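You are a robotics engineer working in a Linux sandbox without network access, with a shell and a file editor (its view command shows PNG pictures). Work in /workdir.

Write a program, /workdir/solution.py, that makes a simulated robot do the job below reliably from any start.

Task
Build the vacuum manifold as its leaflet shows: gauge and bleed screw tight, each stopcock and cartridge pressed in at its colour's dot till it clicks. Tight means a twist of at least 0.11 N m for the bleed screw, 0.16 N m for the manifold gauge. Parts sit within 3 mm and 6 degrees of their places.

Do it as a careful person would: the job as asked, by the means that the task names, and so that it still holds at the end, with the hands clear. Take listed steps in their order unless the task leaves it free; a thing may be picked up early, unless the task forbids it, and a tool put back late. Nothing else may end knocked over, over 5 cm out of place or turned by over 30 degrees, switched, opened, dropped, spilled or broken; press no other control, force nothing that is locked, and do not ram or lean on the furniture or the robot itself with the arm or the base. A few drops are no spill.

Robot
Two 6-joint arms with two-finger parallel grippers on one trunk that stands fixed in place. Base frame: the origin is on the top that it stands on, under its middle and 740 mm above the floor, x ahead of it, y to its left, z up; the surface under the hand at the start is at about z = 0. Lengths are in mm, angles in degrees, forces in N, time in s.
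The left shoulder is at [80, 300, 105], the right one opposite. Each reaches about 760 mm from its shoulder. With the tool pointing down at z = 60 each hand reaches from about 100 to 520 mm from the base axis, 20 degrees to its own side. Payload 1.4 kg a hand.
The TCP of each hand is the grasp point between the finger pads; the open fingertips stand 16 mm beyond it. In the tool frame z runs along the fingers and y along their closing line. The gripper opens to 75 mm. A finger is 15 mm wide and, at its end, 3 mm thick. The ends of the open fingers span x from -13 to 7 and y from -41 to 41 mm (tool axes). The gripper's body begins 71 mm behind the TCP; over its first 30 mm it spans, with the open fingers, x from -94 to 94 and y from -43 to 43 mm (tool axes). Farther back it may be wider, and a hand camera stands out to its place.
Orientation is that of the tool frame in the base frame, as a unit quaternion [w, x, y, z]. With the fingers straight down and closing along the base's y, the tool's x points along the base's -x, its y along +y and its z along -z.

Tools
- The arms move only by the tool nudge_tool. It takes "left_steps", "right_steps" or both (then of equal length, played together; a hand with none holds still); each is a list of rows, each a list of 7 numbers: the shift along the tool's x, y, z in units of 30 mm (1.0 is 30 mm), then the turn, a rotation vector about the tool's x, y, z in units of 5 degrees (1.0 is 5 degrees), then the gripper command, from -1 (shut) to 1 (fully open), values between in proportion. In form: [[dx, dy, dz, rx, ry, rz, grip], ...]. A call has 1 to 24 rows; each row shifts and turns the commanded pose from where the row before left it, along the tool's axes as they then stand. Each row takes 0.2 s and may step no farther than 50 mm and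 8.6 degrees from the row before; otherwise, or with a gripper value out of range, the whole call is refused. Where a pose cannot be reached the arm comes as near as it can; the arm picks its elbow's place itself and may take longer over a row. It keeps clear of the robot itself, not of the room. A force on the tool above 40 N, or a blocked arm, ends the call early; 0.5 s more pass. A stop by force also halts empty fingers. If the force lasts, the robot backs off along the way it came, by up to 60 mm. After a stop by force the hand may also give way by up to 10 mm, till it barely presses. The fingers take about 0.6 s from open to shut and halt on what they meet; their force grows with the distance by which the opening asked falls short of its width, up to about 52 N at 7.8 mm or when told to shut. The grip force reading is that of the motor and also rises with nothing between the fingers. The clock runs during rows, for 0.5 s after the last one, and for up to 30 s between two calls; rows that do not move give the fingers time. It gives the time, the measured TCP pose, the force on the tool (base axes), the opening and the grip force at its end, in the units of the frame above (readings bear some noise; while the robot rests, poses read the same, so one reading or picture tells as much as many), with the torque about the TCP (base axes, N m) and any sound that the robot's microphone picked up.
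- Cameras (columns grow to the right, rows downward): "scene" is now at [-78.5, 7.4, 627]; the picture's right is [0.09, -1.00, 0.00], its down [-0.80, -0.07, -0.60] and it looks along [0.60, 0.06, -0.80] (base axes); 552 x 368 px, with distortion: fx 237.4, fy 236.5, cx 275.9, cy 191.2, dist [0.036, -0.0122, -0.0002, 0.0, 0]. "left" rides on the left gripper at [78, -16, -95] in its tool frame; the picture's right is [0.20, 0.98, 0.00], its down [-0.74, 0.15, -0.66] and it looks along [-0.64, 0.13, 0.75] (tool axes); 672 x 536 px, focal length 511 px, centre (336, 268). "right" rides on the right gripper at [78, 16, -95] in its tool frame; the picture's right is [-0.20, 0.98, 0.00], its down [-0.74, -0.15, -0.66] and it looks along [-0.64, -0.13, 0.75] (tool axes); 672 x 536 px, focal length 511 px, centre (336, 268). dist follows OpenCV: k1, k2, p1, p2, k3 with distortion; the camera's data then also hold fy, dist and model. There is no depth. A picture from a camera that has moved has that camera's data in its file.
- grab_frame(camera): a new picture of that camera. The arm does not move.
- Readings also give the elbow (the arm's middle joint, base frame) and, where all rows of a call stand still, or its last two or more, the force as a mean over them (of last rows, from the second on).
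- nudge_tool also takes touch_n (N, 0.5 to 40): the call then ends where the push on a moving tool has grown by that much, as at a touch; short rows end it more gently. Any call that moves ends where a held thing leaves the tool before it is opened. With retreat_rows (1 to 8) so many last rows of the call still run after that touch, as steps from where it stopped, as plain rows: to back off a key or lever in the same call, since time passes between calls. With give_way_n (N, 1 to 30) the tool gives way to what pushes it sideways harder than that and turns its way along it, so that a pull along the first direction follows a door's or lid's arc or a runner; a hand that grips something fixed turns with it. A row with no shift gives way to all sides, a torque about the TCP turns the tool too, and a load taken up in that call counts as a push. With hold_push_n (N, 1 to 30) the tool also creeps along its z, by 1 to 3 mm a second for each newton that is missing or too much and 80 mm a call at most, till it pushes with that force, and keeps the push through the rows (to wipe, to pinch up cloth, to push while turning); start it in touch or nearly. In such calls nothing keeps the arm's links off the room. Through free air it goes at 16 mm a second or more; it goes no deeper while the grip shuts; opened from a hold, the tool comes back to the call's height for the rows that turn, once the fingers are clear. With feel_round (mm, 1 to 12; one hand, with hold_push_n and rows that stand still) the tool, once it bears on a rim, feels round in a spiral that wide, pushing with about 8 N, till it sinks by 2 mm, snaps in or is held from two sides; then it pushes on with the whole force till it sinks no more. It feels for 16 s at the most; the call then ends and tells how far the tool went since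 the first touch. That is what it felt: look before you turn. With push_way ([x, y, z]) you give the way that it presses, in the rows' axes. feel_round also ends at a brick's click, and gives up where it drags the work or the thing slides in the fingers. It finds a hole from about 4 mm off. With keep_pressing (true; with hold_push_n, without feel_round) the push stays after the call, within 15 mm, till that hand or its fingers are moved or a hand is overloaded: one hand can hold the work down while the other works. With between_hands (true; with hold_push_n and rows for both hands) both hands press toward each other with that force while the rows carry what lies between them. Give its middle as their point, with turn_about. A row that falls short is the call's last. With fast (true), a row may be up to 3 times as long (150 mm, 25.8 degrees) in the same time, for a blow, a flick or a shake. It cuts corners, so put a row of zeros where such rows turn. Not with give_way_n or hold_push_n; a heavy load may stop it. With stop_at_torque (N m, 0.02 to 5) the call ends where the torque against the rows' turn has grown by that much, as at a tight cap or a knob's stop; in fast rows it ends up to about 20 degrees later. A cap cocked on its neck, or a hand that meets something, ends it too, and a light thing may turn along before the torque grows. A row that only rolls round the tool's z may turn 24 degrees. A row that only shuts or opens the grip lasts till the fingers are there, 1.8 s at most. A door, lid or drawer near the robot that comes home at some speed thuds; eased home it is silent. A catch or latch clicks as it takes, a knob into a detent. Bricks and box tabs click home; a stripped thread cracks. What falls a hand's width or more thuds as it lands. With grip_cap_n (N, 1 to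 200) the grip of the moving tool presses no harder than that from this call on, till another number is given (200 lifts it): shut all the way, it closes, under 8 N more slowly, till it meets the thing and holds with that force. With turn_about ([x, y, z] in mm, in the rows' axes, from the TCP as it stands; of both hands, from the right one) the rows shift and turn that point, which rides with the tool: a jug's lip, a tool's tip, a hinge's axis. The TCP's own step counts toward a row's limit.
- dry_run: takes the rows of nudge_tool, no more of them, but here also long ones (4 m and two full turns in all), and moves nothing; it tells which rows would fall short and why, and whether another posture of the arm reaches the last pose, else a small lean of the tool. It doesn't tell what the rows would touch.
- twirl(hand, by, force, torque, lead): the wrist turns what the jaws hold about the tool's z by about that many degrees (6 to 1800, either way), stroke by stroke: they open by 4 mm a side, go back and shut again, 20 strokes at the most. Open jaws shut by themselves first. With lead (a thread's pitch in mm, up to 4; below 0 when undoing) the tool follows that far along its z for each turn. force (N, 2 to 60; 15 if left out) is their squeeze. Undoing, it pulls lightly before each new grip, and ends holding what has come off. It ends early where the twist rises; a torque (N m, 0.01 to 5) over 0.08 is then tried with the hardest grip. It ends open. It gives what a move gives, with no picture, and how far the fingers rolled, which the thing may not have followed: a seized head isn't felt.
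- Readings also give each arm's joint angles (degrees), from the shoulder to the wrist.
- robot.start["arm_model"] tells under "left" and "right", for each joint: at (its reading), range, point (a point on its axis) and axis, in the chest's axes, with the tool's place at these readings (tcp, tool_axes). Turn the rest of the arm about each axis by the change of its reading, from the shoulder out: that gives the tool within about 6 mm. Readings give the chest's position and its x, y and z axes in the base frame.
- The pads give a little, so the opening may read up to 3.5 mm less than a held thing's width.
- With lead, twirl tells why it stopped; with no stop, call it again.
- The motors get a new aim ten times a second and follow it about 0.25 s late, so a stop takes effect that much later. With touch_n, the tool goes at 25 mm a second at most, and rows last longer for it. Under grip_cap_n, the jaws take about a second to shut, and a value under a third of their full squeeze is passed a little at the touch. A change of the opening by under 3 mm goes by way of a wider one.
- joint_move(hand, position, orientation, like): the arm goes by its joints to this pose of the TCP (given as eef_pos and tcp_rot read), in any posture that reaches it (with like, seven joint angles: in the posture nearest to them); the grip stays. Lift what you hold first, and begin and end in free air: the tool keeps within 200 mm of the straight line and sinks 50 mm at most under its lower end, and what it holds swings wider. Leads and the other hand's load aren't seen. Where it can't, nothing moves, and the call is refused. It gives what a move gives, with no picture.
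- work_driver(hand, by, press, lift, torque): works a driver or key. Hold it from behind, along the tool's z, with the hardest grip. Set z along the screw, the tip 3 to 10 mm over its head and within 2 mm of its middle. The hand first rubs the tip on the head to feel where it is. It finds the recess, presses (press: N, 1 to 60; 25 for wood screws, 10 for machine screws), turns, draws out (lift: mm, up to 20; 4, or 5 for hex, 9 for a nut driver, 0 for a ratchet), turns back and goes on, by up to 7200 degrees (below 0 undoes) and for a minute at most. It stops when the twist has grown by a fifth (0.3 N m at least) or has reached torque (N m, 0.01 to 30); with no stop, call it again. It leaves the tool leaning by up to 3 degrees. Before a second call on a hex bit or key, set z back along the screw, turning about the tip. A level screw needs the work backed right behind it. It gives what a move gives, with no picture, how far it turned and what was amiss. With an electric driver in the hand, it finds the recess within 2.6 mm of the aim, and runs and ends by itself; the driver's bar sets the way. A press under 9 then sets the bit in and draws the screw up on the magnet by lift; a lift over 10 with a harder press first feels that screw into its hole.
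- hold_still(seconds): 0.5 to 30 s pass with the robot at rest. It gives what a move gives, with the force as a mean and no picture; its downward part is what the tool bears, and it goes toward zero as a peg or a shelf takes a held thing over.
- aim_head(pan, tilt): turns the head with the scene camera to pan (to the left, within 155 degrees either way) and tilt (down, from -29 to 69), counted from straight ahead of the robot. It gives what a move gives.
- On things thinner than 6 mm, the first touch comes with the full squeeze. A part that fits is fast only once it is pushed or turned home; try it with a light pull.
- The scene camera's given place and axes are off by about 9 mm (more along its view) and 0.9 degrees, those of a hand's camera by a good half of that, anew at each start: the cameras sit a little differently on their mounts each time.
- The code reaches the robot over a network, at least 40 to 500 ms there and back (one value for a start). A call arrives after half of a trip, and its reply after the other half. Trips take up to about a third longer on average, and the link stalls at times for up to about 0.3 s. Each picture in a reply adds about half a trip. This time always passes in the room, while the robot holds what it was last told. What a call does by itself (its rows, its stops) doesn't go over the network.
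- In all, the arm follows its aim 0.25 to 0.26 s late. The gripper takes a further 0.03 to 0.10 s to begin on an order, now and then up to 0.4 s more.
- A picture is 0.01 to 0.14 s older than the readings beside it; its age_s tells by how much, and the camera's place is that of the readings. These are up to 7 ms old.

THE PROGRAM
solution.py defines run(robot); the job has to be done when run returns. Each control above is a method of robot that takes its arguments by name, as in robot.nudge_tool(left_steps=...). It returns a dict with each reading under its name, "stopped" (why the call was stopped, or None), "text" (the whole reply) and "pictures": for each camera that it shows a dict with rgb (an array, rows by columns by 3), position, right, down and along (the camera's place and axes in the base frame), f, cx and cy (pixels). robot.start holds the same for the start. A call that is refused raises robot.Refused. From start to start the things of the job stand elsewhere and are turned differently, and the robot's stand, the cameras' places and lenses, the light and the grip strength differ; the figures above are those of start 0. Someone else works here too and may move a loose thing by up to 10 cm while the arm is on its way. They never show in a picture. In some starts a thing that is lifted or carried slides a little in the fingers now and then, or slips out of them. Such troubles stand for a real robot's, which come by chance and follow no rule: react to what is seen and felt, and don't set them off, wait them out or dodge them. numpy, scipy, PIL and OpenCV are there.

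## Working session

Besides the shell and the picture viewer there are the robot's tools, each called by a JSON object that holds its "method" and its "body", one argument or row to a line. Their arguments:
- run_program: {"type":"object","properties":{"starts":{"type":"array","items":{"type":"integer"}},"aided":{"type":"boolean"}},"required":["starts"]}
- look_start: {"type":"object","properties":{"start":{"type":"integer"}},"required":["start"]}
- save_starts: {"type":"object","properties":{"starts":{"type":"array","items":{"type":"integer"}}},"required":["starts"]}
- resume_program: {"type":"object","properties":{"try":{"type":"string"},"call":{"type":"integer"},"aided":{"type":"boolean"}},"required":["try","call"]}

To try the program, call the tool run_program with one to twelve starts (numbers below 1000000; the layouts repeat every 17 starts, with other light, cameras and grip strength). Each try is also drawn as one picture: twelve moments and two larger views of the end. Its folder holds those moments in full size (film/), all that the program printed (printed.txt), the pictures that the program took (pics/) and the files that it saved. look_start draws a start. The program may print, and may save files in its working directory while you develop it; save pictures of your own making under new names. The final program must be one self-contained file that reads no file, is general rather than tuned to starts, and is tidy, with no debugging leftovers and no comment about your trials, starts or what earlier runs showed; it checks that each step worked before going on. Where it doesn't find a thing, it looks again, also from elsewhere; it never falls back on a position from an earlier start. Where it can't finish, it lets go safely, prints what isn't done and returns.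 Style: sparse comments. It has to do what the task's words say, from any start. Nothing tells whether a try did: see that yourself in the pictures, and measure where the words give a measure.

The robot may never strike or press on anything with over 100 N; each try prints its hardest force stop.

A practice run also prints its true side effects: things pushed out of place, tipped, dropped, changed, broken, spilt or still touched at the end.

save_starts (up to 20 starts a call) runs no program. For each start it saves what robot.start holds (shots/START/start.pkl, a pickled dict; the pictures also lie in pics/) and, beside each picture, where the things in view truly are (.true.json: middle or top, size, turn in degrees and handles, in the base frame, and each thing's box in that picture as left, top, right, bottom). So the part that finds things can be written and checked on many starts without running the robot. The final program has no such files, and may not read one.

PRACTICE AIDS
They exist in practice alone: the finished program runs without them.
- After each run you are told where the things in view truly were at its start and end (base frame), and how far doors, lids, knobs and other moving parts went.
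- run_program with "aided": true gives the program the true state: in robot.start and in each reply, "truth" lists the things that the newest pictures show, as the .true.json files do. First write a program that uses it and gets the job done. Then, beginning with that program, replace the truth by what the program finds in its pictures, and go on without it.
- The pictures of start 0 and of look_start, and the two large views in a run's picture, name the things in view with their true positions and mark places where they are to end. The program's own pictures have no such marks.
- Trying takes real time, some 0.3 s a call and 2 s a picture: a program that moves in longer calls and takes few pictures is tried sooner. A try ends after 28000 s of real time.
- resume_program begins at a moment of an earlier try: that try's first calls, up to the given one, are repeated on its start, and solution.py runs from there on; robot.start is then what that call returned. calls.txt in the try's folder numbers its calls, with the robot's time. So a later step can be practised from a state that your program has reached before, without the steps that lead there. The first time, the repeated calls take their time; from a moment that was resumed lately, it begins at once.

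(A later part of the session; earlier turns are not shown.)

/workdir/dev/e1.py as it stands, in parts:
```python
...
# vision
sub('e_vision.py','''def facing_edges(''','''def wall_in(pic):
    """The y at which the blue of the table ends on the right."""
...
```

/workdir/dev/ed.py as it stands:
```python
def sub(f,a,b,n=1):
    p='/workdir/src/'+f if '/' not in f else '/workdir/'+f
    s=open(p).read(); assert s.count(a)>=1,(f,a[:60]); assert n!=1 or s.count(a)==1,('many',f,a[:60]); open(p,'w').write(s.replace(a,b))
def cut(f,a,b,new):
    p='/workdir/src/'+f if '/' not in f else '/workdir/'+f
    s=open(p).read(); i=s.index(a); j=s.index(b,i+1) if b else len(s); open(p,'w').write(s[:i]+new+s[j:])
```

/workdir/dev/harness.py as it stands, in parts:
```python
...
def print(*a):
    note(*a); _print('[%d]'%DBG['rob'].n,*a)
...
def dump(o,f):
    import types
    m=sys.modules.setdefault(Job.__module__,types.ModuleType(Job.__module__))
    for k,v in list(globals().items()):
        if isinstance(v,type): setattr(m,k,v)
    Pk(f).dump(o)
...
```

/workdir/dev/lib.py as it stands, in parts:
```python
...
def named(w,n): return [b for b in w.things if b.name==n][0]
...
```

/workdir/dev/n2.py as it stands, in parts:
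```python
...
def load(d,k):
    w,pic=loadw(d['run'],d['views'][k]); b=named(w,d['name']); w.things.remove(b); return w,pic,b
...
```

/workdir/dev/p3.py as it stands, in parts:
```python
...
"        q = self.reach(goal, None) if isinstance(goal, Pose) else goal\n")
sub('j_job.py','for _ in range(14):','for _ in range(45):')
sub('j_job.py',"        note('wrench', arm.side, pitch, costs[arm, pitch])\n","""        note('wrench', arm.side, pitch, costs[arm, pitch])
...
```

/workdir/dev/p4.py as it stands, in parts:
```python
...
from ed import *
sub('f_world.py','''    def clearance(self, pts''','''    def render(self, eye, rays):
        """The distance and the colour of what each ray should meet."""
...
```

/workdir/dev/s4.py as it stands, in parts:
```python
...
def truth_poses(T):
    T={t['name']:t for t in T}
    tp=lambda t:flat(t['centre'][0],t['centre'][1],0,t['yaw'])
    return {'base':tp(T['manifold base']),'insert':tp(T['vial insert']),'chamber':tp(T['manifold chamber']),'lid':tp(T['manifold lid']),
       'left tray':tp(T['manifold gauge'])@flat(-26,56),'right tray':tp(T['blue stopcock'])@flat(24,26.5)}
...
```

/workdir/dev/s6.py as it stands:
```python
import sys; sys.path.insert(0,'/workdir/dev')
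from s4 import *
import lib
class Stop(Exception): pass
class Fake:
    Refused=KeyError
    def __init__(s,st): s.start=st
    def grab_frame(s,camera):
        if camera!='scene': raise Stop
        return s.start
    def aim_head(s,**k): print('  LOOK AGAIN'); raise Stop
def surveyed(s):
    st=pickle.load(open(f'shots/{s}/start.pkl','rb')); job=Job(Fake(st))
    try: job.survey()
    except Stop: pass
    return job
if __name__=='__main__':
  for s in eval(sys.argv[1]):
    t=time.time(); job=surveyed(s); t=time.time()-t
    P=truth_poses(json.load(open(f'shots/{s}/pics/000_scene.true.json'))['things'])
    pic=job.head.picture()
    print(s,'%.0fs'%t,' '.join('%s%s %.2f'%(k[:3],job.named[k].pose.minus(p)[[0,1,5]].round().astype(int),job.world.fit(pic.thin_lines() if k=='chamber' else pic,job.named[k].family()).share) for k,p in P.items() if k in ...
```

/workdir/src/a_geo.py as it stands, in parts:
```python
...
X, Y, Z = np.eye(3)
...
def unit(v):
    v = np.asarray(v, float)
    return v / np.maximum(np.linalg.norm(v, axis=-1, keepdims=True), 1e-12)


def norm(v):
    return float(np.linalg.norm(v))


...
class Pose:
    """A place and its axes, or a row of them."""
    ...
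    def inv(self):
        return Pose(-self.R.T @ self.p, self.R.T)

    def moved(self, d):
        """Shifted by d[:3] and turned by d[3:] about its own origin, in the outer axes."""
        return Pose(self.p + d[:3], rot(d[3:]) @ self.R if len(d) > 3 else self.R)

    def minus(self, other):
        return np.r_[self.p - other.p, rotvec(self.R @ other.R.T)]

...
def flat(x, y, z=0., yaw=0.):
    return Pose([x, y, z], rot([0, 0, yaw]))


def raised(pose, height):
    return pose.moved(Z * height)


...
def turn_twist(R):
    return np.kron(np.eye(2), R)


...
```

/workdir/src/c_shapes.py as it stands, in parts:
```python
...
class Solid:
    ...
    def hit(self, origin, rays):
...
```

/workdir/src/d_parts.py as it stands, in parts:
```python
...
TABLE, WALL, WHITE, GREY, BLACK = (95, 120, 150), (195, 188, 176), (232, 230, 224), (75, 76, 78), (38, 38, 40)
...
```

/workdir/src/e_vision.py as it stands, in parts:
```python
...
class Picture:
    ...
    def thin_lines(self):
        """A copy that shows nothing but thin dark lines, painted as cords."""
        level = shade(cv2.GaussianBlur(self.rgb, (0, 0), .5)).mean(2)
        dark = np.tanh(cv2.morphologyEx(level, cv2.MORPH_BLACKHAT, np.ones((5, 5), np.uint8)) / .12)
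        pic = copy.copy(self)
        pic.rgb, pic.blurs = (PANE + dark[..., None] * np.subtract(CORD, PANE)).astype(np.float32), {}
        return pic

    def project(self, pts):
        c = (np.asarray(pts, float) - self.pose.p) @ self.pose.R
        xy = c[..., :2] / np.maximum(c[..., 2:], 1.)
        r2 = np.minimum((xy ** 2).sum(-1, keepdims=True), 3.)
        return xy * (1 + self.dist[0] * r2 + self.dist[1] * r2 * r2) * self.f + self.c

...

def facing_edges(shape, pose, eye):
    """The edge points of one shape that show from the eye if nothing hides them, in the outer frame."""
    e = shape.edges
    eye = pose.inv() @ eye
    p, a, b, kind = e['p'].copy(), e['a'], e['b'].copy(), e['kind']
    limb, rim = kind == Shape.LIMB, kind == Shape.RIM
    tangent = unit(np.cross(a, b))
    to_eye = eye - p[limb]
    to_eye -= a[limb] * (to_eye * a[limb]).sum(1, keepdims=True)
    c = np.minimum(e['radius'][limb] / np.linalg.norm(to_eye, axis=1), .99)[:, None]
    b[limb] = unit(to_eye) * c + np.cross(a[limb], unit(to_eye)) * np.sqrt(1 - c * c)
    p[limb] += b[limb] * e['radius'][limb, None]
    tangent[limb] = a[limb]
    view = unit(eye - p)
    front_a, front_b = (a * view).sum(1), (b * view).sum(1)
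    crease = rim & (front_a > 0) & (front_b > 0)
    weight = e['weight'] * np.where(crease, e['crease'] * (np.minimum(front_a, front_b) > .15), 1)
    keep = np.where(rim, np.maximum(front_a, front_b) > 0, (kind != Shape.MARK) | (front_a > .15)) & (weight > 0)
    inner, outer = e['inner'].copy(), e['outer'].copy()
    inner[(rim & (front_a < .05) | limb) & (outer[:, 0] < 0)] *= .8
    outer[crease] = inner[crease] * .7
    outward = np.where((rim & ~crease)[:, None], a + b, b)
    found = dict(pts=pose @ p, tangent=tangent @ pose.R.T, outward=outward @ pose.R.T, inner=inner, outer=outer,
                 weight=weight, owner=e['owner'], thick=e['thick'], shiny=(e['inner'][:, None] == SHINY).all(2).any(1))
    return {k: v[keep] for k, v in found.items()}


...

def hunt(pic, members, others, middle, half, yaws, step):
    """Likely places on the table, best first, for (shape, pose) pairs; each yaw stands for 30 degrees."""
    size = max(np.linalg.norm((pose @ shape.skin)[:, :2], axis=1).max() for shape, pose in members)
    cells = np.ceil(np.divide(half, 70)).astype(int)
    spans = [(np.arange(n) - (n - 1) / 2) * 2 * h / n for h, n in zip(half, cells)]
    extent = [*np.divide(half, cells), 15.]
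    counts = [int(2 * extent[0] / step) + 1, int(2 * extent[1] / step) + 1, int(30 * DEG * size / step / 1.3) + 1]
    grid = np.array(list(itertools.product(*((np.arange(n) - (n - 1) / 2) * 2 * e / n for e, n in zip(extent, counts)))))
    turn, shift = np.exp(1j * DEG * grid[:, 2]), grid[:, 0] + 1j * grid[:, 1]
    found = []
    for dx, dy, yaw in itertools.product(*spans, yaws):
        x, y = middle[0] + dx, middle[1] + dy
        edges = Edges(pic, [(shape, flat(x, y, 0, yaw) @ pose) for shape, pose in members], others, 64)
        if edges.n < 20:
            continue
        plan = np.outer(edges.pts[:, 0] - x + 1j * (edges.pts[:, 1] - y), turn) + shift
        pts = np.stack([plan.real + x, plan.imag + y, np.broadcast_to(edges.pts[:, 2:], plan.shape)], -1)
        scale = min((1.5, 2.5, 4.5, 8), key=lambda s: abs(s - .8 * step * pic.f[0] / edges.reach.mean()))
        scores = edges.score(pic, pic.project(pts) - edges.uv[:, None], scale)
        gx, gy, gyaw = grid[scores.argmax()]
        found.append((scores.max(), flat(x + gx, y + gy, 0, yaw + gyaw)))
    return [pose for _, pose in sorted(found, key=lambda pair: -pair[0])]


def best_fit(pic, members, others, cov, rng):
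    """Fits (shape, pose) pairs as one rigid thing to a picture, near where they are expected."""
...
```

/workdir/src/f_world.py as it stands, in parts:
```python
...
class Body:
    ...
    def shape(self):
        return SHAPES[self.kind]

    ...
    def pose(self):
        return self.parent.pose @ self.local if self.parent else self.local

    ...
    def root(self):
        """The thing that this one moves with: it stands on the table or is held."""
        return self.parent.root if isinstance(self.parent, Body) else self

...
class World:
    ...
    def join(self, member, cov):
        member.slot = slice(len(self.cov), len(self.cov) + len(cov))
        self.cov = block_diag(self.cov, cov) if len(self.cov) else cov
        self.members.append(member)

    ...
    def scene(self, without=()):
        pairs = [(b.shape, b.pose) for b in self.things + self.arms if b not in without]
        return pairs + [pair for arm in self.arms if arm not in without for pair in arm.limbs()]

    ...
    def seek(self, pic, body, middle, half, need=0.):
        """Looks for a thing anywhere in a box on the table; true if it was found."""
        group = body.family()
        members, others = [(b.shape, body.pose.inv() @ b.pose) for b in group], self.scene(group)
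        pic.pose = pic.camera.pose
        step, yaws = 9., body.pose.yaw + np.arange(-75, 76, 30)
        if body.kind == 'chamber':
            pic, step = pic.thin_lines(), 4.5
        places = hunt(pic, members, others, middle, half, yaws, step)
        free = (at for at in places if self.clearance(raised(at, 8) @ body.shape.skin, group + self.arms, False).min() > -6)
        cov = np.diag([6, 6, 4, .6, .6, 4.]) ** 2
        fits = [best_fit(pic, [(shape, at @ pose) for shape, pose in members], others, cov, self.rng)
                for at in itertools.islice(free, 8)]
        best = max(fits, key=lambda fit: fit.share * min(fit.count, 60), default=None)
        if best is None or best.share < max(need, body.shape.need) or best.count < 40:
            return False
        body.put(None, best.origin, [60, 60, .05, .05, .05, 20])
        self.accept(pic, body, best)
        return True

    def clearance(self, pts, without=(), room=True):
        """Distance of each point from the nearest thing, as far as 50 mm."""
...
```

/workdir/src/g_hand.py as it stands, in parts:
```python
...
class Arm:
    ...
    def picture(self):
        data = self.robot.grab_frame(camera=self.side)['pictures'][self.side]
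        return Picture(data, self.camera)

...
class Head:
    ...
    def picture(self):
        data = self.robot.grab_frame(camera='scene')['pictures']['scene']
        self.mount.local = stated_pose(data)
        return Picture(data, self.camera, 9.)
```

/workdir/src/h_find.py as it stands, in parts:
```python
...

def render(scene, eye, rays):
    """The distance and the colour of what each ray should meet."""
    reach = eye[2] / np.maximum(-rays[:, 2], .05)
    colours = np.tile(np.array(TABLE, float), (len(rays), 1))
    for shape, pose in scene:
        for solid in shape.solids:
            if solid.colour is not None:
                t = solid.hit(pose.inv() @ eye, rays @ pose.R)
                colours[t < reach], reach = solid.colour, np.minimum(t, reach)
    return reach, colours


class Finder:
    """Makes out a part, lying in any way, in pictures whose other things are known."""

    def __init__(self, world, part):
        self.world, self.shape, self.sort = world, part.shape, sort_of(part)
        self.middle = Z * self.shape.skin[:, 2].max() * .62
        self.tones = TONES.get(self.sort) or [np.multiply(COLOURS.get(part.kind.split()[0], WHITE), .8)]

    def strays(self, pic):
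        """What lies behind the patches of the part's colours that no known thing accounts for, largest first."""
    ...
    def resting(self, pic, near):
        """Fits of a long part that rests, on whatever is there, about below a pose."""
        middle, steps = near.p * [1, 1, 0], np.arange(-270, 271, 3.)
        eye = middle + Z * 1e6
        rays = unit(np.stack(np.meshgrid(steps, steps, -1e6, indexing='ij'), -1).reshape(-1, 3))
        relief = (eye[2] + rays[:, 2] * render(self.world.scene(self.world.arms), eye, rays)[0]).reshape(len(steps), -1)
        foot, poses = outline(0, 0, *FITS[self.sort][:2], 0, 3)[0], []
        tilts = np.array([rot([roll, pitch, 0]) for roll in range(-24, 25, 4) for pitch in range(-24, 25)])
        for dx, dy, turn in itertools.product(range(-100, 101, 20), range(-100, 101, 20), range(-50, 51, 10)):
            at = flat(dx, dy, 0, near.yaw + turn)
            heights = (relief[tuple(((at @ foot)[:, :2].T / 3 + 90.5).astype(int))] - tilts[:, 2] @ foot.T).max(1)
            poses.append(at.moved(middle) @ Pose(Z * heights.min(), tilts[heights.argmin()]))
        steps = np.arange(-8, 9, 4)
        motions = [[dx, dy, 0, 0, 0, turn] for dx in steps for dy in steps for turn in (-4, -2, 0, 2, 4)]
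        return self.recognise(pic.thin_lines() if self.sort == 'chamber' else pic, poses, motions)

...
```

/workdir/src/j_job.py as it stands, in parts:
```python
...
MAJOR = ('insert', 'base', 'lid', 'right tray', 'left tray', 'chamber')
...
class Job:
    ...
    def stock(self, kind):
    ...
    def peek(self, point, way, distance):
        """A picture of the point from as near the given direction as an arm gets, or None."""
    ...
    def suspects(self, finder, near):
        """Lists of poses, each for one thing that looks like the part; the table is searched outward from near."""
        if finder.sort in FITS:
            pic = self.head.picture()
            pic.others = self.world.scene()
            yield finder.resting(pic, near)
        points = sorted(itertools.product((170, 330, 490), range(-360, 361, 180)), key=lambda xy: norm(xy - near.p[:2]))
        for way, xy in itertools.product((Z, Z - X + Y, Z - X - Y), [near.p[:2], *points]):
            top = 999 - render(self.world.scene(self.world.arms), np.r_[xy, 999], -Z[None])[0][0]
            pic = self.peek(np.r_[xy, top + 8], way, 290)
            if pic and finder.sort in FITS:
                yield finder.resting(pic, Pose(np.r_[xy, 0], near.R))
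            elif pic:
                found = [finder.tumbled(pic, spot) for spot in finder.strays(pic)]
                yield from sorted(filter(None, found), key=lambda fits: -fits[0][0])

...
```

View /workdir/v/a.png

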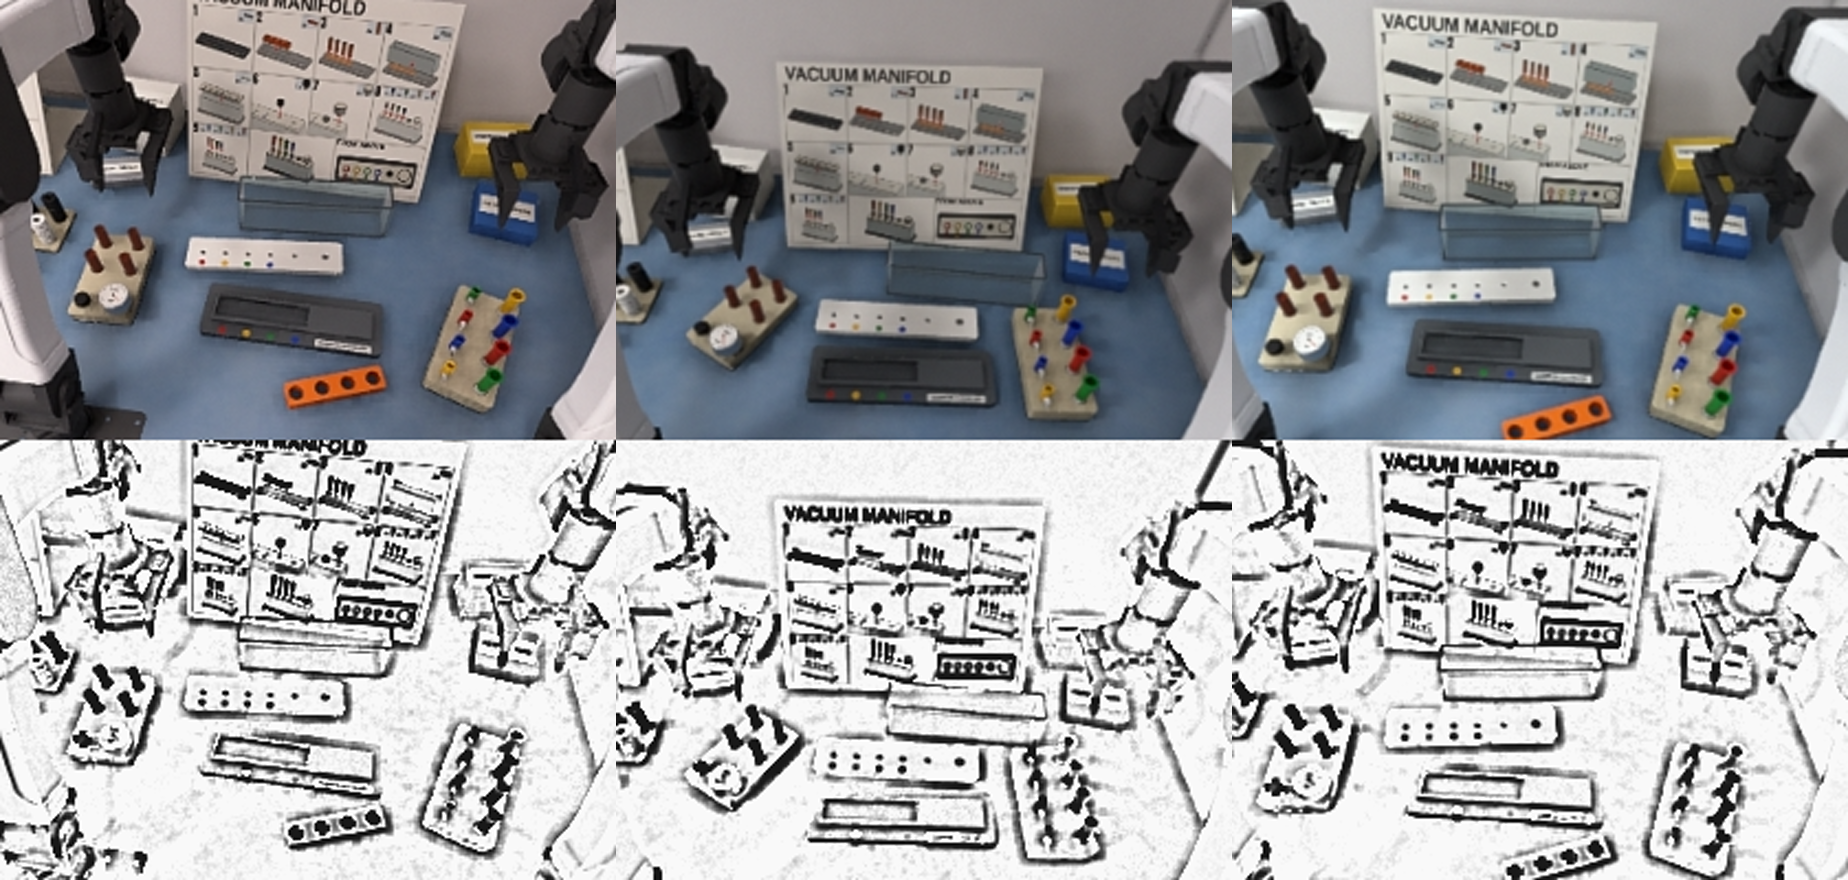

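```bash
cd /workdir; cat > dev/s8.py <<'E'
"""cache the survey up to the chamber"""
import sys; sys.path.insert(0,'/workdir/dev')
from s6 import *
import os
def upto(s):
    f=f'/tmp/upto{s}.pkl'
    st=pickle.load(open(f'shots/{s}/start.pkl','rb')); job=Job(Fake(st)); pic=job.head.picture()
    if os.path.exists(f): known=pickle.load(open(f,'rb'))
    else: known={}
    for kind in MAJOR[:-1]:
        body=job.stock(kind); y={'left tray':230,'right tray':-230}.get(kind,0)
        if kind in known: job.world.seek(pic,body,known[kind][:2],(20,20))
        else: job.world.seek(pic,body,(335,y),(245,210)); known[kind]=body.pose.p
    pickle.dump(known,open(f,'wb'))
    return job,pic
if __name__=='__main__':
  for s in eval(sys.argv[1]):
    job,pic=upto(s); w=job.world; body=job.stock('chamber'); P=truth_poses(json.load(open(f'shots/{s}/pics/000_scene.true.json'))['things'])['chamber']
    members,others=[(body.shape,Pose())],w.scene([body]); pic.pose=pic.camera.pose; t=pic.thin_lines()
    places=hunt(t,members,others,(335,0),(245,210),-90+np.arange(-75,76,30),4.5)
    print(s,'true',P.p,P.yaw)
    for i,at in enumerate(places[:14]):
        f=best_fit(t,[(body.shape,at)],others,np.diag([6,6,4,.6,.6,4.])**2,w.rng)
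        print('  ',i,at.minus(P)[[0,1,5]].round(),'%.0f'%w.clearance(raised(at,8)@body.shape.skin,[body]+w.arms,False).min(),f.pose.minus(P)[[0,1,5]].round(),'%.2f %d'%(f.share,f.count))
E
(OMP_NUM_THREADS=1 python dev/s8.py "[36]" > /tmp/a.txt 2>&1 &) ; OMP_NUM_THREADS=1 python dev/s8.py "[62]" > /tmp/b.txt 2>&1; sleep 5; cat /tmp/a.txt /tmp/b.txt
```

```text
36 true [460.  10.   0.] -87.0
   0 [-9.  5.  1.] 8 [-11.   3.  -0.] 0.60 275
   1 [-237.   32.   -4.] -3 [-237.   27.   -4.] 0.60 148
   2 [-254.   32.   -2.] -3 [-260.   28.   -5.] 0.40 237
   3 [-258.   -8.   -7.] -8 [-262.   -9.   -5.] 0.32 236
   4 [-254.   62.   -4.] -3 [-259.   60.   -5.] 0.06 202
   5 [-285. -104.   13.] -8 [-280. -118.    1.] 0.34 75
   6 [-66.  62.  -2.] -1 [-79.  73.   3.] 0.21 152
   7 [-158.   67.    3.] -3 [-152.   65.    2.] 0.31 84
   8 [118. -43.   1.] 8 [119. -45.  -1.] 0.39 177
   9 [-206.   53.    1.] -3 [-200.   58.    2.] 0.11 92
   10 [ 52. -17.  -4.] 8 [ 70. -15.  -0.] 0.46 238
   11 [ -5. -91.   1.] 8 [  -1. -106.    3.] 0.10 142
   12 [-66.   1.  -4.] -1 [-63.  -1.   0.] 0.35 236
   13 [-237.   62.   -4.] -3 [-236.   61.   -6.] 0.08 83
62 true [444. -83.   0.] -93.0
   0 [-59.  15.   2.] -8 [-59.  16.   0.] 0.48 224
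   1 [-59.   6.   2.] -8 [-59.  16.   0.] 0.44 223
   2 [-225.  111.    4.] -3 [-229.  113.    4.] 0.36 218
   3 [-59. -15.   4.] -8 [-59. -17.   1.] 0.35 196
   4 [-59.  28.   4.] -8 [-59.  17.   0.] 0.44 230
   5 [-225.   76.    2.] -3 [-229.   73.    5.] 0.49 226
   6 [-111.   -2.    2.] -8 [-107.  -16.    3.] 0.21 91
   7 [-111.  -20.    4.] -8 [-110.  -23.    2.] 0.35 89
   8 [-111. -116.  -83.] -8 [-105. -117.  -84.] 0.43 93
   9 [-111. -112.   92.] -8 [-104. -117.   95.] 0.40 75
   10 [ 16. 138.  -8.] 8 [ 17. 145.  -6.] 0.04 176
   11 [-102. -116.  -86.] -8 [-102. -119.  -85.] 0.41 78
   12 [-225.  160.    2.] -3 [-233.  179.    4.] 0.14 168
   13 [-225.  160.    4.] -3 [-230.  159.    4.] 0.07 177
```

```bash
cd /workdir; cat > /tmp/p.py <<'E'
import sys; sys.path.insert(0,'/workdir/dev')
from ed import *
cut('h_find.py','def render(scene','class Finder:','')
sub('e_vision.py','def facing_edges(','''def render(scene, eye, rays):
    """The distance and the colour of what each ray should meet."""
    reach = eye[2] / np.maximum(-rays[:, 2], .05)
    colours = np.tile(np.array(TABLE, float), (len(rays), 1))
    for shape, pose in scene:
        for solid in shape.solids:
            if solid.colour is not None:
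                t = solid.hit(pose.inv() @ eye, rays @ pose.R)
                colours[t < reach], reach = solid.colour, np.minimum(t, reach)
    return reach, colours


def relief(scene):
    """A function that gives the height of the scene over points of the table."""
    steps, eye = np.arange(-600, 601, 3.), Z * 1e6
    rays = unit(np.stack(np.meshgrid(steps, steps, -eye[2], indexing='ij'), -1).reshape(-1, 3))
    heights = (eye[2] + rays[:, 2] * render(scene, eye, rays)[0]).reshape(len(steps), -1)
    return lambda pts: heights[tuple(np.clip(np.moveaxis(pts, -1, 0)[:2] / 3 + 200.5, 0, 400).astype(int))]


def facing_edges(''')
sub('e_vision.py','''def hunt(pic, members, others, middle, half, yaws, step):
    """Likely places on the table, best first, for (shape, pose) pairs; each yaw stands for 30 degrees."""''','''def hunt(pic, members, others, heights, middle, half, yaws, step):
    """Likely places on the bare table, best first, for (shape, pose) pairs; each yaw stands for 30 degrees."""''')
sub('e_vision.py','''edges.uv[:, None], scale)
        gx''','''edges.uv[:, None], scale) * ((heights(pts) > 3).mean(0) < .12)
        gx''')
sub('f_world.py','''        places = hunt(pic, members, others, middle, half, yaws, step)
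        free = (at for at in places if self.clearance(raised(at, 8) @ body.shape.skin, group + self.arms, False).min() > -6)
        cov = np.diag([6, 6, 4, .6, .6, 4.]) ** 2
        fits = [best_fit(pic, [(shape, at @ pose) for shape, pose in members], others, cov, self.rng)
                for at in itertools.islice(free, 8)]
''','''        places = hunt(pic, members, others, relief(self.scene(group + self.arms)), middle, half, yaws, step)
        cov = np.diag([6, 6, 4, .6, .6, 4.]) ** 2
        fits = [best_fit(pic, [(shape, at @ pose) for shape, pose in members], others, cov, self.rng) for at in places[:8]]
''')
cut('h_find.py','''        middle, steps = near.p''','''        foot, poses =''','''        heights = relief(self.world.scene(self.world.arms))
''')
cut('h_find.py','''            at = flat(dx, dy, 0, near''','''        steps = np.arange(-8''','''            at = flat(near.p[0] + dx, near.p[1] + dy, 0, near.yaw + turn)
            lifts = (heights(at @ foot) - tilts[:, 2] @ foot.T).max(1)
            poses.append(at @ Pose(Z * lifts.min(), tilts[lifts.argmin()]))
''')
sub('j_job.py','''            top = 999 - render(self.world.scene(self.world.arms), np.r_[xy, 999], -Z[None])[0][0]
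            pic = self.peek(np.r_[xy, top + 8], way, 290)''','''            pic = self.peek(np.r_[xy, heights(np.array(xy)) + 8], way, 290)''')
sub('j_job.py','''        for way, xy in itertools.product((Z,''','''        heights = relief(self.world.scene(self.world.arms))
        for way, xy in itertools.product((Z,''')
E
python /tmp/p.py; sed -i 's/places=hunt(t,members,others,/places=hunt(t,members,others,relief(w.scene([body]+w.arms)),/; s/places\[:14\]/places[:5]/' dev/s8.py
(OMP_NUM_THREADS=1 python dev/s8.py "[36,53,57]" > /tmp/a.txt 2>&1 &) ; OMP_NUM_THREADS=1 python dev/s8.py "[62,65,61]" > /tmp/b.txt 2>&1; sleep 5; cat /tmp/a.txt /tmp/b.txt
```

```text
36 true [460.  10.   0.] -87.0
   0 [-9.  5.  1.] 8 [-11.   3.  -0.] 0.58 266
   1 [118. -43.   1.] 8 [123. -48.  -0.] 0.39 178
   2 [ -5. -82.   1.] 8 [ -2. -56.   1.] 0.25 201
   3 [ 48. -52.  -7.] 8 [ 62. -56.  -1.] 0.32 201
   4 [-5. 18. -4.] 8 [-10.   3.  -0.] 0.57 264
53 true [460.  10.   0.] -87.0
   0 [ 4. -3.  1.] 8 [ 2. -1.  1.] 0.63 289
   1 [-298.   45.   -4.] -8 [-299.   21.   -4.] 0.19 115
   2 [  8. -87.   1.] 8 [  9. -58.   2.] 0.27 206
   3 [ 4.  1. -4.] 8 [ 1. -1.  1.] 0.62 286
   4 [-298.    1.   -2.] -8 [-296.    3.   -4.] 0.26 120
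57 true [502.  56.   0.] -95.0
   0 [15. -1. -1.] 8 [13. -0.  0.] 0.72 323
   1 [19. 60.  1.] -8 [14. 78.  0.] 0.16 182
   2 [  76. -137.   -1.] 8 [  88. -142.    8.] 0.41 194
   3 [19. 42.  6.] -8 [16. 48. -1.] 0.05 210
   4 [  67. -137.    6.] 8 [  86. -143.    9.] 0.42 185
62 true [444. -83.   0.] -93.0
   0 [ -6. -20.  -1.] 8 [ -1. -18.  -1.] 0.36 249
   1 [  -6. -120.    4.] 8 [  -3. -124.    1.] 0.51 203
   2 [ 16. 138.  -8.] 8 [ 16. 152.  -6.] 0.24 180
   3 [ 3. 46. -3.] 8 [ 4. 44. -2.] 0.05 218
   4 [73.  6.  9.] 8 [48.  9.  0.] 0.42 191
65 true [510.   6.   0.] -88.0
   0 [-11.   5.   2.] 8 [-11.   5.   1.] 0.67 299
   1 [ -7. -74.  -3.] 8 [ -2. -79.  -1.] 0.25 203
   2 [ 68. -87.  -3.] 8 [ 65. -87.  -3.] 0.41 219
   3 [ -7. -87.  -1.] 8 [ -1. -80.  -1.] 0.27 205
   4 [-317.  -91.   -1.] -1 [-316.  -96.   -1.] 0.14 108
61 true [459. -77.   0.] -90.0
   0 [-4.  0.  1.] 8 [-4. -0. -0.] 0.76 340
   1 [-4.  0. -1.] 8 [-4. -0. -0.] 0.75 337
   2 [-4. 18.  1.] 8 [-4. -0. -0.] 0.76 343
   3 [ 49. -26.   1.] 8 [ 70. -25.  -0.] 0.44 227
   4 [-4.  9. -1.] 8 [-4. -0. -0.] 0.76 344
```

```bash
cd /workdir; cat > /tmp/q.py <<'E'
import sys; sys.path.insert(0,'/workdir/dev')
from s8 import *
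ims=[]
for s in (62,36):
    job,pic=upto(s); w=job.world; body=job.stock('chamber'); P=truth_poses(json.load(open(f'shots/{s}/pics/000_scene.true.json'))['things'])
    off=job.named['lid'].pose.minus(P['lid']); P=P['chamber'].moved(off*[1,1,0,0,0,1])
    others=w.scene([body]); pic.pose=pic.camera.pose; t=pic.thin_lines()
    f=best_fit(t,[(body.shape,P)],others,np.diag([6,6,4,.6,.6,4.])**2,w.rng); print(s,f.pose.minus(P),f.share,f.count,f.edges.n,f.seen.mean())
    c=pic.project(P.p+Z*35); k=8; M=np.array([[k,0,450-k*c[0]],[0,k,200-k*c[1]]])
    a=cv2.warpAffine(pic.rgb.astype(np.uint8)[:,:,::-1],M,(900,400),flags=cv2.INTER_CUBIC)
    b=cv2.warpAffine(np.dstack([np.clip((t.rgb[...,2]-70)*3.2,0,255).astype(np.uint8)]*3),M,(900,400),flags=cv2.INTER_CUBIC)
    for p,o in zip(f.edges.uv,f.seen): cv2.circle(b,tuple((M@[*p,1]).astype(int)),2,(0,255,0) if o else (0,0,255),-1)
    ims.append(np.vstack([a,b]))
cv2.imwrite('v/a.png',np.hstack(ims))
E
python /tmp/q.py
```

```text
62 [ 0.83  0.66  1.73  0.02 -2.63 -0.54] 0.6568848758465011 291 443 0.6568848758465011
36 [-1.18  0.07  3.82  0.07 -1.75  0.24] 0.5826086956521739 268 460 0.5826086956521739
```

View /workdir/v/a.png

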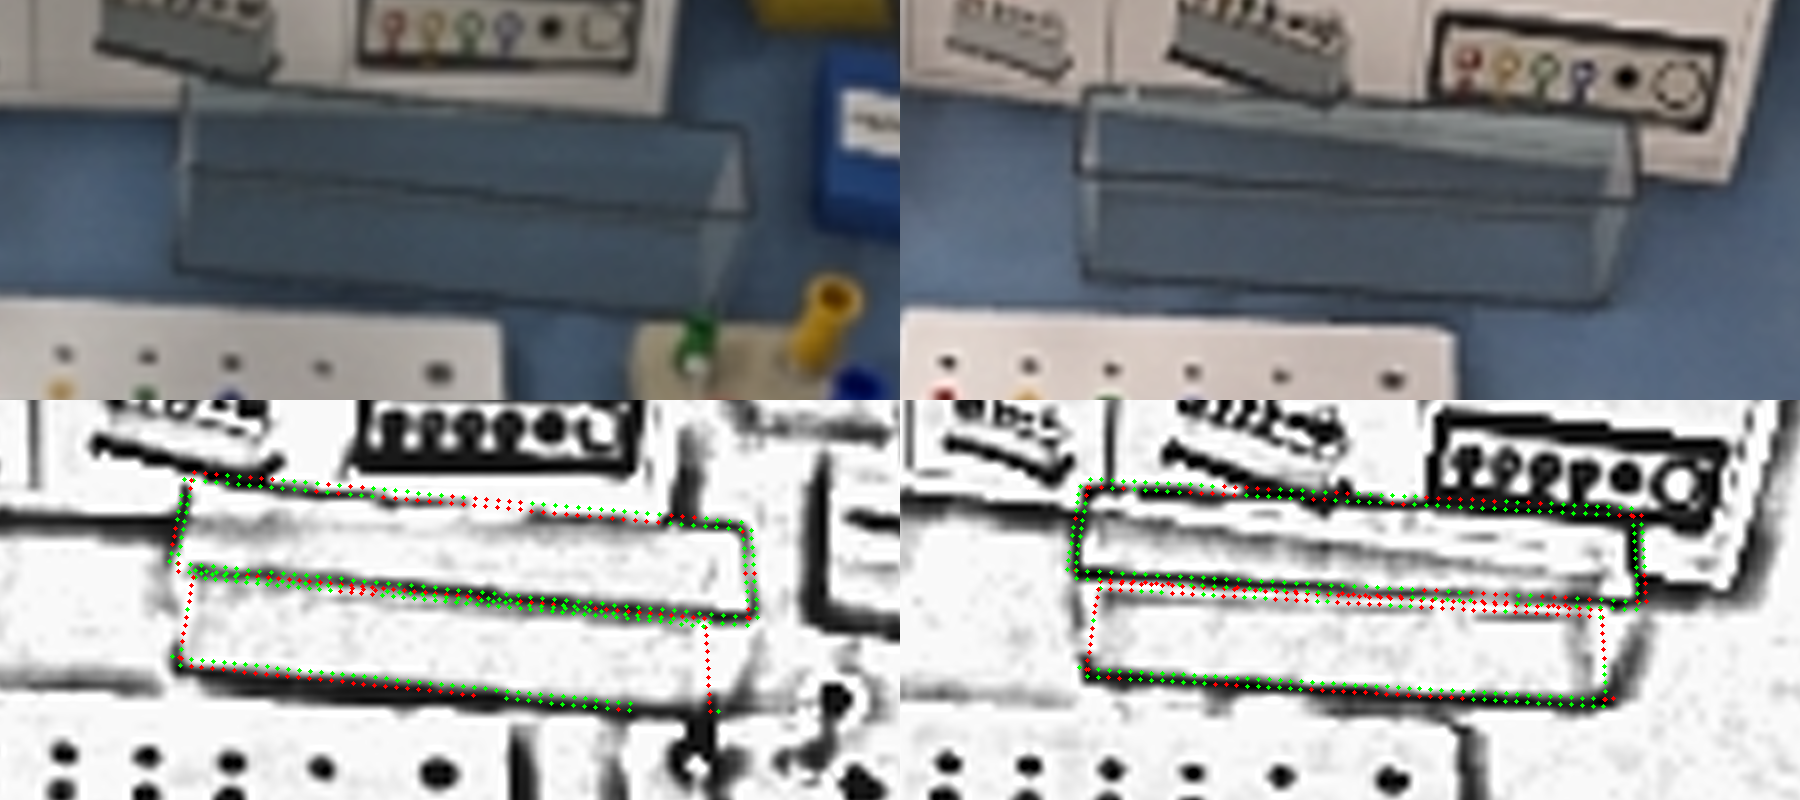

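```bash
cd /workdir; cat > dev/s9.py <<'E'
import sys; sys.path.insert(0,'/workdir/dev')
from s8 import *
for s in eval(sys.argv[1]):
    job,pic=upto(s); w=job.world; body=job.stock('chamber'); P=truth_poses(json.load(open(f'shots/{s}/pics/000_scene.true.json'))['things'])
    off=job.named['lid'].pose.minus(P['lid']); P=P['chamber'].moved(off*[1,1,0,0,0,1])
    members,others=[(body.shape,Pose())],w.scene([body]); pic.pose=pic.camera.pose; t=pic.thin_lines()
    places=hunt(t,members,others,relief(w.scene([body]+w.arms)),(335,0),(245,210),-90+np.arange(-75,76,30),4.5)
    line=[]
    for L,tilt in ((6,.6),(16,.6),(16,1.2)):
        fs=[best_fit(t,[(body.shape,at)],others,turn_twist(at.R)@np.diag([L,6,4,tilt,tilt,4.])**2@turn_twist(at.R).T,w.rng) for at in places[:8]]
        ok=[norm(f.pose.minus(P)[:2])<10 for f in fs]
        line.append('%d %.2f/%.2f'%(sum(ok),max([f.share for f,o in zip(fs,ok) if o]+[0]),max([f.share for f,o in zip(fs,ok) if not o]+[0])))
    print(s,' | '.join(line),flush=True)
E
(OMP_NUM_THREADS=1 python dev/s9.py "[36,53,57,51,52,54,55,56,2]" > /tmp/a.txt 2>&1 &) ; OMP_NUM_THREADS=1 python dev/s9.py "[62,65,61,58,59,60,63,64,11]" > /tmp/b.txt 2>&1; sleep 15; cat /tmp/a.txt /tmp/b.txt
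```

```text
36 2 0.58/0.39 | 2 0.58/0.41 | 2 0.57/0.55
53 1 0.62/0.33 | 3 0.64/0.34 | 3 0.57/0.47
57 2 0.71/0.41 | 4 0.72/0.41 | 4 0.70/0.46
51 3 0.84/0.28 | 3 0.84/0.28 | 3 0.84/0.30
52 2 0.88/0.37 | 2 0.87/0.37 | 2 0.90/0.39
54 2 0.81/0.36 | 3 0.82/0.34 | 3 0.83/0.34
55 1 0.88/0.45 | 2 0.88/0.45 | 1 0.87/0.46
56 1 0.88/0.36 | 1 0.88/0.36 | 1 0.88/0.67
2 1 0.80/0.34 | 2 0.80/0.39 | 2 0.80/0.44
62 0 0.00/0.51 | 1 0.64/0.51 | 1 0.69/0.55
65 1 0.67/0.41 | 2 0.67/0.48 | 2 0.55/0.46
61 4 0.77/0.50 | 4 0.77/0.46 | 4 0.76/0.55
58 1 0.79/0.43 | 3 0.79/0.43 | 2 0.79/0.39
59 2 0.86/0.32 | 4 0.87/0.29 | 3 0.87/0.32
60 1 0.82/0.53 | 2 0.83/0.41 | 2 0.84/0.47
63 1 0.77/0.37 | 2 0.77/0.37 | 2 0.79/0.39
64 1 0.75/0.46 | 2 0.75/0.41 | 2 0.74/0.50
11 2 0.83/0.56 | 3 0.82/0.56 | 3 0.82/0.55
```

```bash
cd /workdir; cat > /tmp/p.py <<'E'
import sys; sys.path.insert(0,'/workdir/dev')
from ed import *
sub('f_world.py','''        cov = np.diag([6, 6, 4, .6, .6, 4.]) ** 2
        fits = [best_fit(pic, [(shape, at @ pose) for shape, pose in members], others, cov, self.rng) for at in places[:8]]
''','''        fits = [best_fit(pic, [(shape, at @ pose) for shape, pose in members], others, root @ root.T, self.rng)
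                for at in places[:8] for root in [turn_twist(at.R) * [14, 6, 4, .6, .6, 4]]]
''')
E
python /tmp/p.py; for r in 34 36 39 42; do echo "--- $r"; sed -n '/== .* stopcock/,/== .* cartridge/p' runs/020_start$r/notes.txt | grep -v 'BAD' | cut -c1-170 | head -42; done
```

```text
--- 34
--- 36
== red stopcock call 681 3311s cpu 1171
  [682] plan right cost 34 [ 4.3 -3.6 54.7] [-0.3  0.2 -0.9] False
  [690] before grip [ 0.3  0.4  0.5 -0.2  0.1  0.2]
  [693] in hand [ 0.2  0.  -0.1  0.1  0.6  1. ] 12.4
  [695] <nudge_tool> heard: thud
  [695] INDUCED red stopcock [289.  73. 121.] 14/17
  [696] the red stopcock slipped out of the right hand; trying again
  [724] examined 0.92 0.91 [327.7  77.5  10.5] 102.4 True
  [725] FOUND [322.  78.  12.] 102 true ([324.0, 81.0, 15.0], 101)
  [725] plan left cost 59 [  3.5 -13.   42.4] [-0.3  1.   0.1] True
  [725] route 36 -1.0
  [733] before grip [ 0.3  0.8  0.1 -0.1  0.  -0.1]
  [737] in hand [-0.4  2.6  1.3  0.1  0.   2.6] 11.9
  [744] the red stopcock had to be laid down another way; trying again
  [753] route 35 3.6
  [757] route 58 -0.6
  [761] examined 0.94 0.87 [353.9 193.    5.8] 90.8 True
  [762] FOUND [348. 192.   6.] 91 true ([348.0, 199.0, 8.0], 90)
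  [762] plan left cost 66 [14.  -3.7 45.4] [-0.9  0.3 -0.2] True
  [769] before grip [-0.9  0.7 -0.7 -0.4 -0.4  0. ]
  [773] in hand [-1.5  6.1  0.1  1.6  6.2 29.8] 11.6
  [773] route 41 2.5
  [783] hover [ -1.6   0.2  10.7   0.2   0.5 -12.9] [-1.3, -0.9, 0.1] False
  [786] hover [ 0.3  0.4 10.9  0.7  0.  -0.2] [-0.1, 0.0, 0.6] False
  [787] down [ 0.1 -0.3 -0.6 -0.9 -0.5 -0. ] [-0.8, -0.5, 0.6] False
  [788] pressed 4 [-2.  -1.4 -8.7 -1.2  1.2 -0.4] [2.5, -2.4, 0.6] False
  [792] left at [-0.  -0.  -0.2  0.3  0.1 -5.4] True
  [792] plan left cost 27 [-0. -3. 47.] [ 0.  0. -1.] False
  [794] route 34 4.4
  [805] the red stopcock is not where it was; trying again
  [816] route 138 -2.2
  [820] examined 0.99 0.19 [213.9 130.9  14.1] 116.8 False
  [826] examined 0.89 0.79 [259.7 120.7 104. ] 0.3 True
  [827] FOUND [260. 121.  98.] 0 true ([265.0, 126.0, 99.0], 0)
  [827] plan left cost 34 [-3.3 -2.8 55.5] [ 0.1  0.1 -1. ] False
  [833] before grip [-0.1 -0.4  1.1 -0.1  0.3 -0. ]
  [836] in hand [-0.1 -0.7  0.8 -0.2 -0.4  8. ] 12.3
  [846] hover [-0.4  0.4 22.6  0.1  0.6  3.6] [-1.3, 1.4, -1.4] False
  [847] down [-1.1  0.2 16.6 -0.3 -0.4  0.2] [1.3, -1.6, 1.0] False
  [849] <nudge_tool> heard: snap
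  [849] pressed 13 [-0.7  0.4 -0.5 -0.1  0.1 -0.1] [-1.2, -0.5, 12.0] True
  [853] left at [-0.2 -0.2  0.1 -0.1 -0.1 -1.6] True
--- 39
== red stopcock call 648 2951s cpu 892
  [649] plan right cost 31 [ 1.  -7.  43.8] [-0.1  0.6 -0.8] False
  [651] route 67 -1.6
  [659] before grip [0.4 0.6 0.7 0.3 0.  0. ]
  [662] in hand [0.2 0.9 0.8 1.2 0.4 1.1] 12.4
  [666] <nudge_tool> heard: thud
  [666] INDUCED red stopcock [385. -65. 112.] 9/18
  [667] the red stopcock slipped out of the right hand; trying again
  [683] examined 0.95 0.90 [451.8 -37.7   7. ] 90.0 True
  [684] FOUND [456. -34.   7.] 90 true ([457.0, -38.0, 6.0], 90)
  [684] plan right cost 94 [11.4  3.  52.8] [-0.9 -0.2 -0.5] True
  [693] before grip [ 0.2  0.7  0.3  0.1  0.2 -0.1]
  [697] in hand [ 1.   0.3  1.3 -0.5  4.   1.1] 11.5
  [697] the right arm cannot reach [304. 128. 169.]; trying again
  [699] the right arm cannot reach [304. 128. 169.]; trying again
  [700] the right arm cannot reach [304. 128. 169.]; trying again
  [700] route 72 -1.3
  [710] route 93 3.4
  [722] examined 0.95 0.87 [195.6  35.7   7.4] 90.6 True
  [723] FOUND [193.  41.   7.] 91 true ([195.0, 40.0, 6.0], 90)
  [723] plan right cost 85 [10.6  2.8 53.5] [-0.8 -0.2 -0.6] True
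  [725] route 104 2.3
  [732] before grip [ 1.2  0.8 -0.1  0.  -0.2  0. ]
  [736] in hand [-1.   3.6 -1.4 -0.3  4.  21.7] 11.4
  [743] the red stopcock has to be taken another way; trying again
  [758] examined 0.92 0.87 [192.   37.3   7.3] 90.5 True
  [759] FOUND [189.  42.   7.] 90 true ([191.0, 42.0, 6.0], 90)
  [759] plan right cost 87 [-2.8 10.6 53.5] [ 0.2 -0.8 -0.6] True
  [762] route 87 2.1
  [772] before grip [-2.7 -0.5 -0.   0.1  0.3 -0.5]
  [776] in hand [ 2.7 -3.7  4.1  3.9  0.5 -9.5] 11.3
  [776] the right arm cannot reach [310. 128. 173.]; trying again
  [787] route 145 -7.0
  [799] examined 0.94 0.87 [198.9  34.3   7.7] 90.1 True
  [800] FOUND [196.  39.   8.] 90 true ([197.0, 38.0, 6.0], 90)
  [800] plan right cost 67 [12.7  3.4 51.2] [-0.9 -0.3 -0.2] True
  [802] route 77 -1.8
  [809] before grip [ 0.1  0.4 -0.9  0.3 -0.2 -0. ]
  [813] in hand [-1.   4.5 -0.7 -0.1  3.1 20.8] 11.6
  [820] the red stopcock had to be laid down another way; trying again
  [835] examined 0.92 0.86 [191.4  35.7   7.3] 90.5 True
  [836] FOUND [189.  41.   7.] 90 true ([190.0, 40.0, 6.0], 90)
--- 42
== red stopcock call 341 1340s cpu 346
  [342] plan right cost 25 [ 0.8 -5.5 45.5] [-0.   0.3 -0.9] False
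  [344] route 33 -1.0
  [350] before grip [-0.1  0.7  0.9  0.   0.  -0.1]
  [353] in hand [-0.1  1.1  0.2  0.3 -0.2  0.3] 12.5
  [355] <nudge_tool> heard: thud
  [355] INDUCED red stopcock [361. -80.  99.] 7/14
  [356] the red stopcock slipped out of the right hand; trying again
  [377] examined 1.00 0.90 [360.3 -82.6  21.8] 93.7 True
  [378] FOUND [366. -83.  22.] 94 true ([364.0, -75.0, 13.0], 88)
  [378] plan left cost 79 [-3.7 13.9 48.4] [ 0.3 -1.   0.1] True
  [386] the red stopcock is not where it was; trying again
  [405] examined 1.00 0.90 [358.7 -80.2  18.5] 89.8 True
  [406] FOUND [364. -81.  19.] 90 true ([364.0, -75.0, 13.0], 88)
  [406] plan left cost 81 [-3.7 13.9 48.4] [ 0.3 -1.   0.1] True
  [414] the red stopcock is not where it was; trying again
  [433] examined 0.99 0.92 [357.8 -78.8  16.7] 83.1 True
  [434] FOUND [363. -79.  16.] 83 true ([364.0, -75.0, 13.0], 88)
  [434] plan left cost 91 [-3.6 13.6 49.4] [ 0.3 -1.   0. ] True
  [442] the red stopcock is not where it was; trying again
  [461] examined 0.99 0.91 [357.8 -78.8  16.7] 84.3 True
  [462] FOUND [363. -79.  16.] 84 true ([364.0, -75.0, 13.0], 88)
  [462] plan left cost 101 [-3.6 13.6 49.4] [ 0.3 -1.   0. ] True
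  [470] the red stopcock is not where it was; trying again
  [489] examined 0.97 0.91 [358.9 -80.6  19.2] 90.0 True
  [490] FOUND [365. -81.  19.] 90 true ([364.0, -75.0, 13.0], 88)
  [490] plan left cost 95 [-3.6 13.6 49.4] [ 0.3 -1.   0. ] True
  [498] the red stopcock is not where it was; trying again
  [517] examined 0.97 0.90 [359.1 -81.1  19.8] 91.6 True
  [518] FOUND [365. -82.  20.] 92 true ([364.0, -75.0, 13.0], 88)
  [518] plan left cost 85 [-3.7 13.9 48.4] [ 0.3 -1.   0.1] True
  [526] the red stopcock is not where it was; trying again
  [545] examined 1.00 0.91 [359.1 -80.9  19.5] 91.3 True
  [546] FOUND [365. -81.  20.] 91 true ([364.0, -75.0, 13.0], 88)
  [546] plan left cost 92 [-3.6 13.6 49.4] [ 0.3 -1.   0. ] True
  [554] the red stopcock is not where it was; trying again
  [554] Traceback (most recent call last):
  File "solution.py", line 2204, in run
    try: job.do(step)
         ~~~~~~^^^^^^
  File "solution.py", line 2055, in do
    raise Trouble(f'the {step.part} could not be fitted')
```

```bash
cd /workdir; python dev/z.py 'red stopcock' 020_start36 730 736 737 773 780 790 792 801 831 836 850 853 2>&1 | tail -3; ls runs/020_start36/w07[3-9]*.pkl runs/020_start36/w08[0-5]*.pkl | sed 's/.*w0//; s/.pkl//' | tr '\n' ' '
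```

```text
    w,d=U(open(f'{r}/w{int(n):04d}.pkl','rb')).load()
          ~~~~^^^^^^^^^^^^^^^^^^^^^^^^^^^^^^^
FileNotFoundError: [Errno 2] No such file or directory: '/workdir/runs/020_start36/w0730.pkl'
731 736 748 753 757 761 765 767 772 776 779 782 783 792 798 802 805 808 813 816 820 823 826 830 832 836 839 842 845 846 853 854 859 
```

```bash
cd /workdir; python dev/z.py 'red stopcock' 020_start36 731 736 765 767 772 779 783 792 798 802 832 836 839 845 853 859 2>&1 | tail -3
```

```text
(no output)
```

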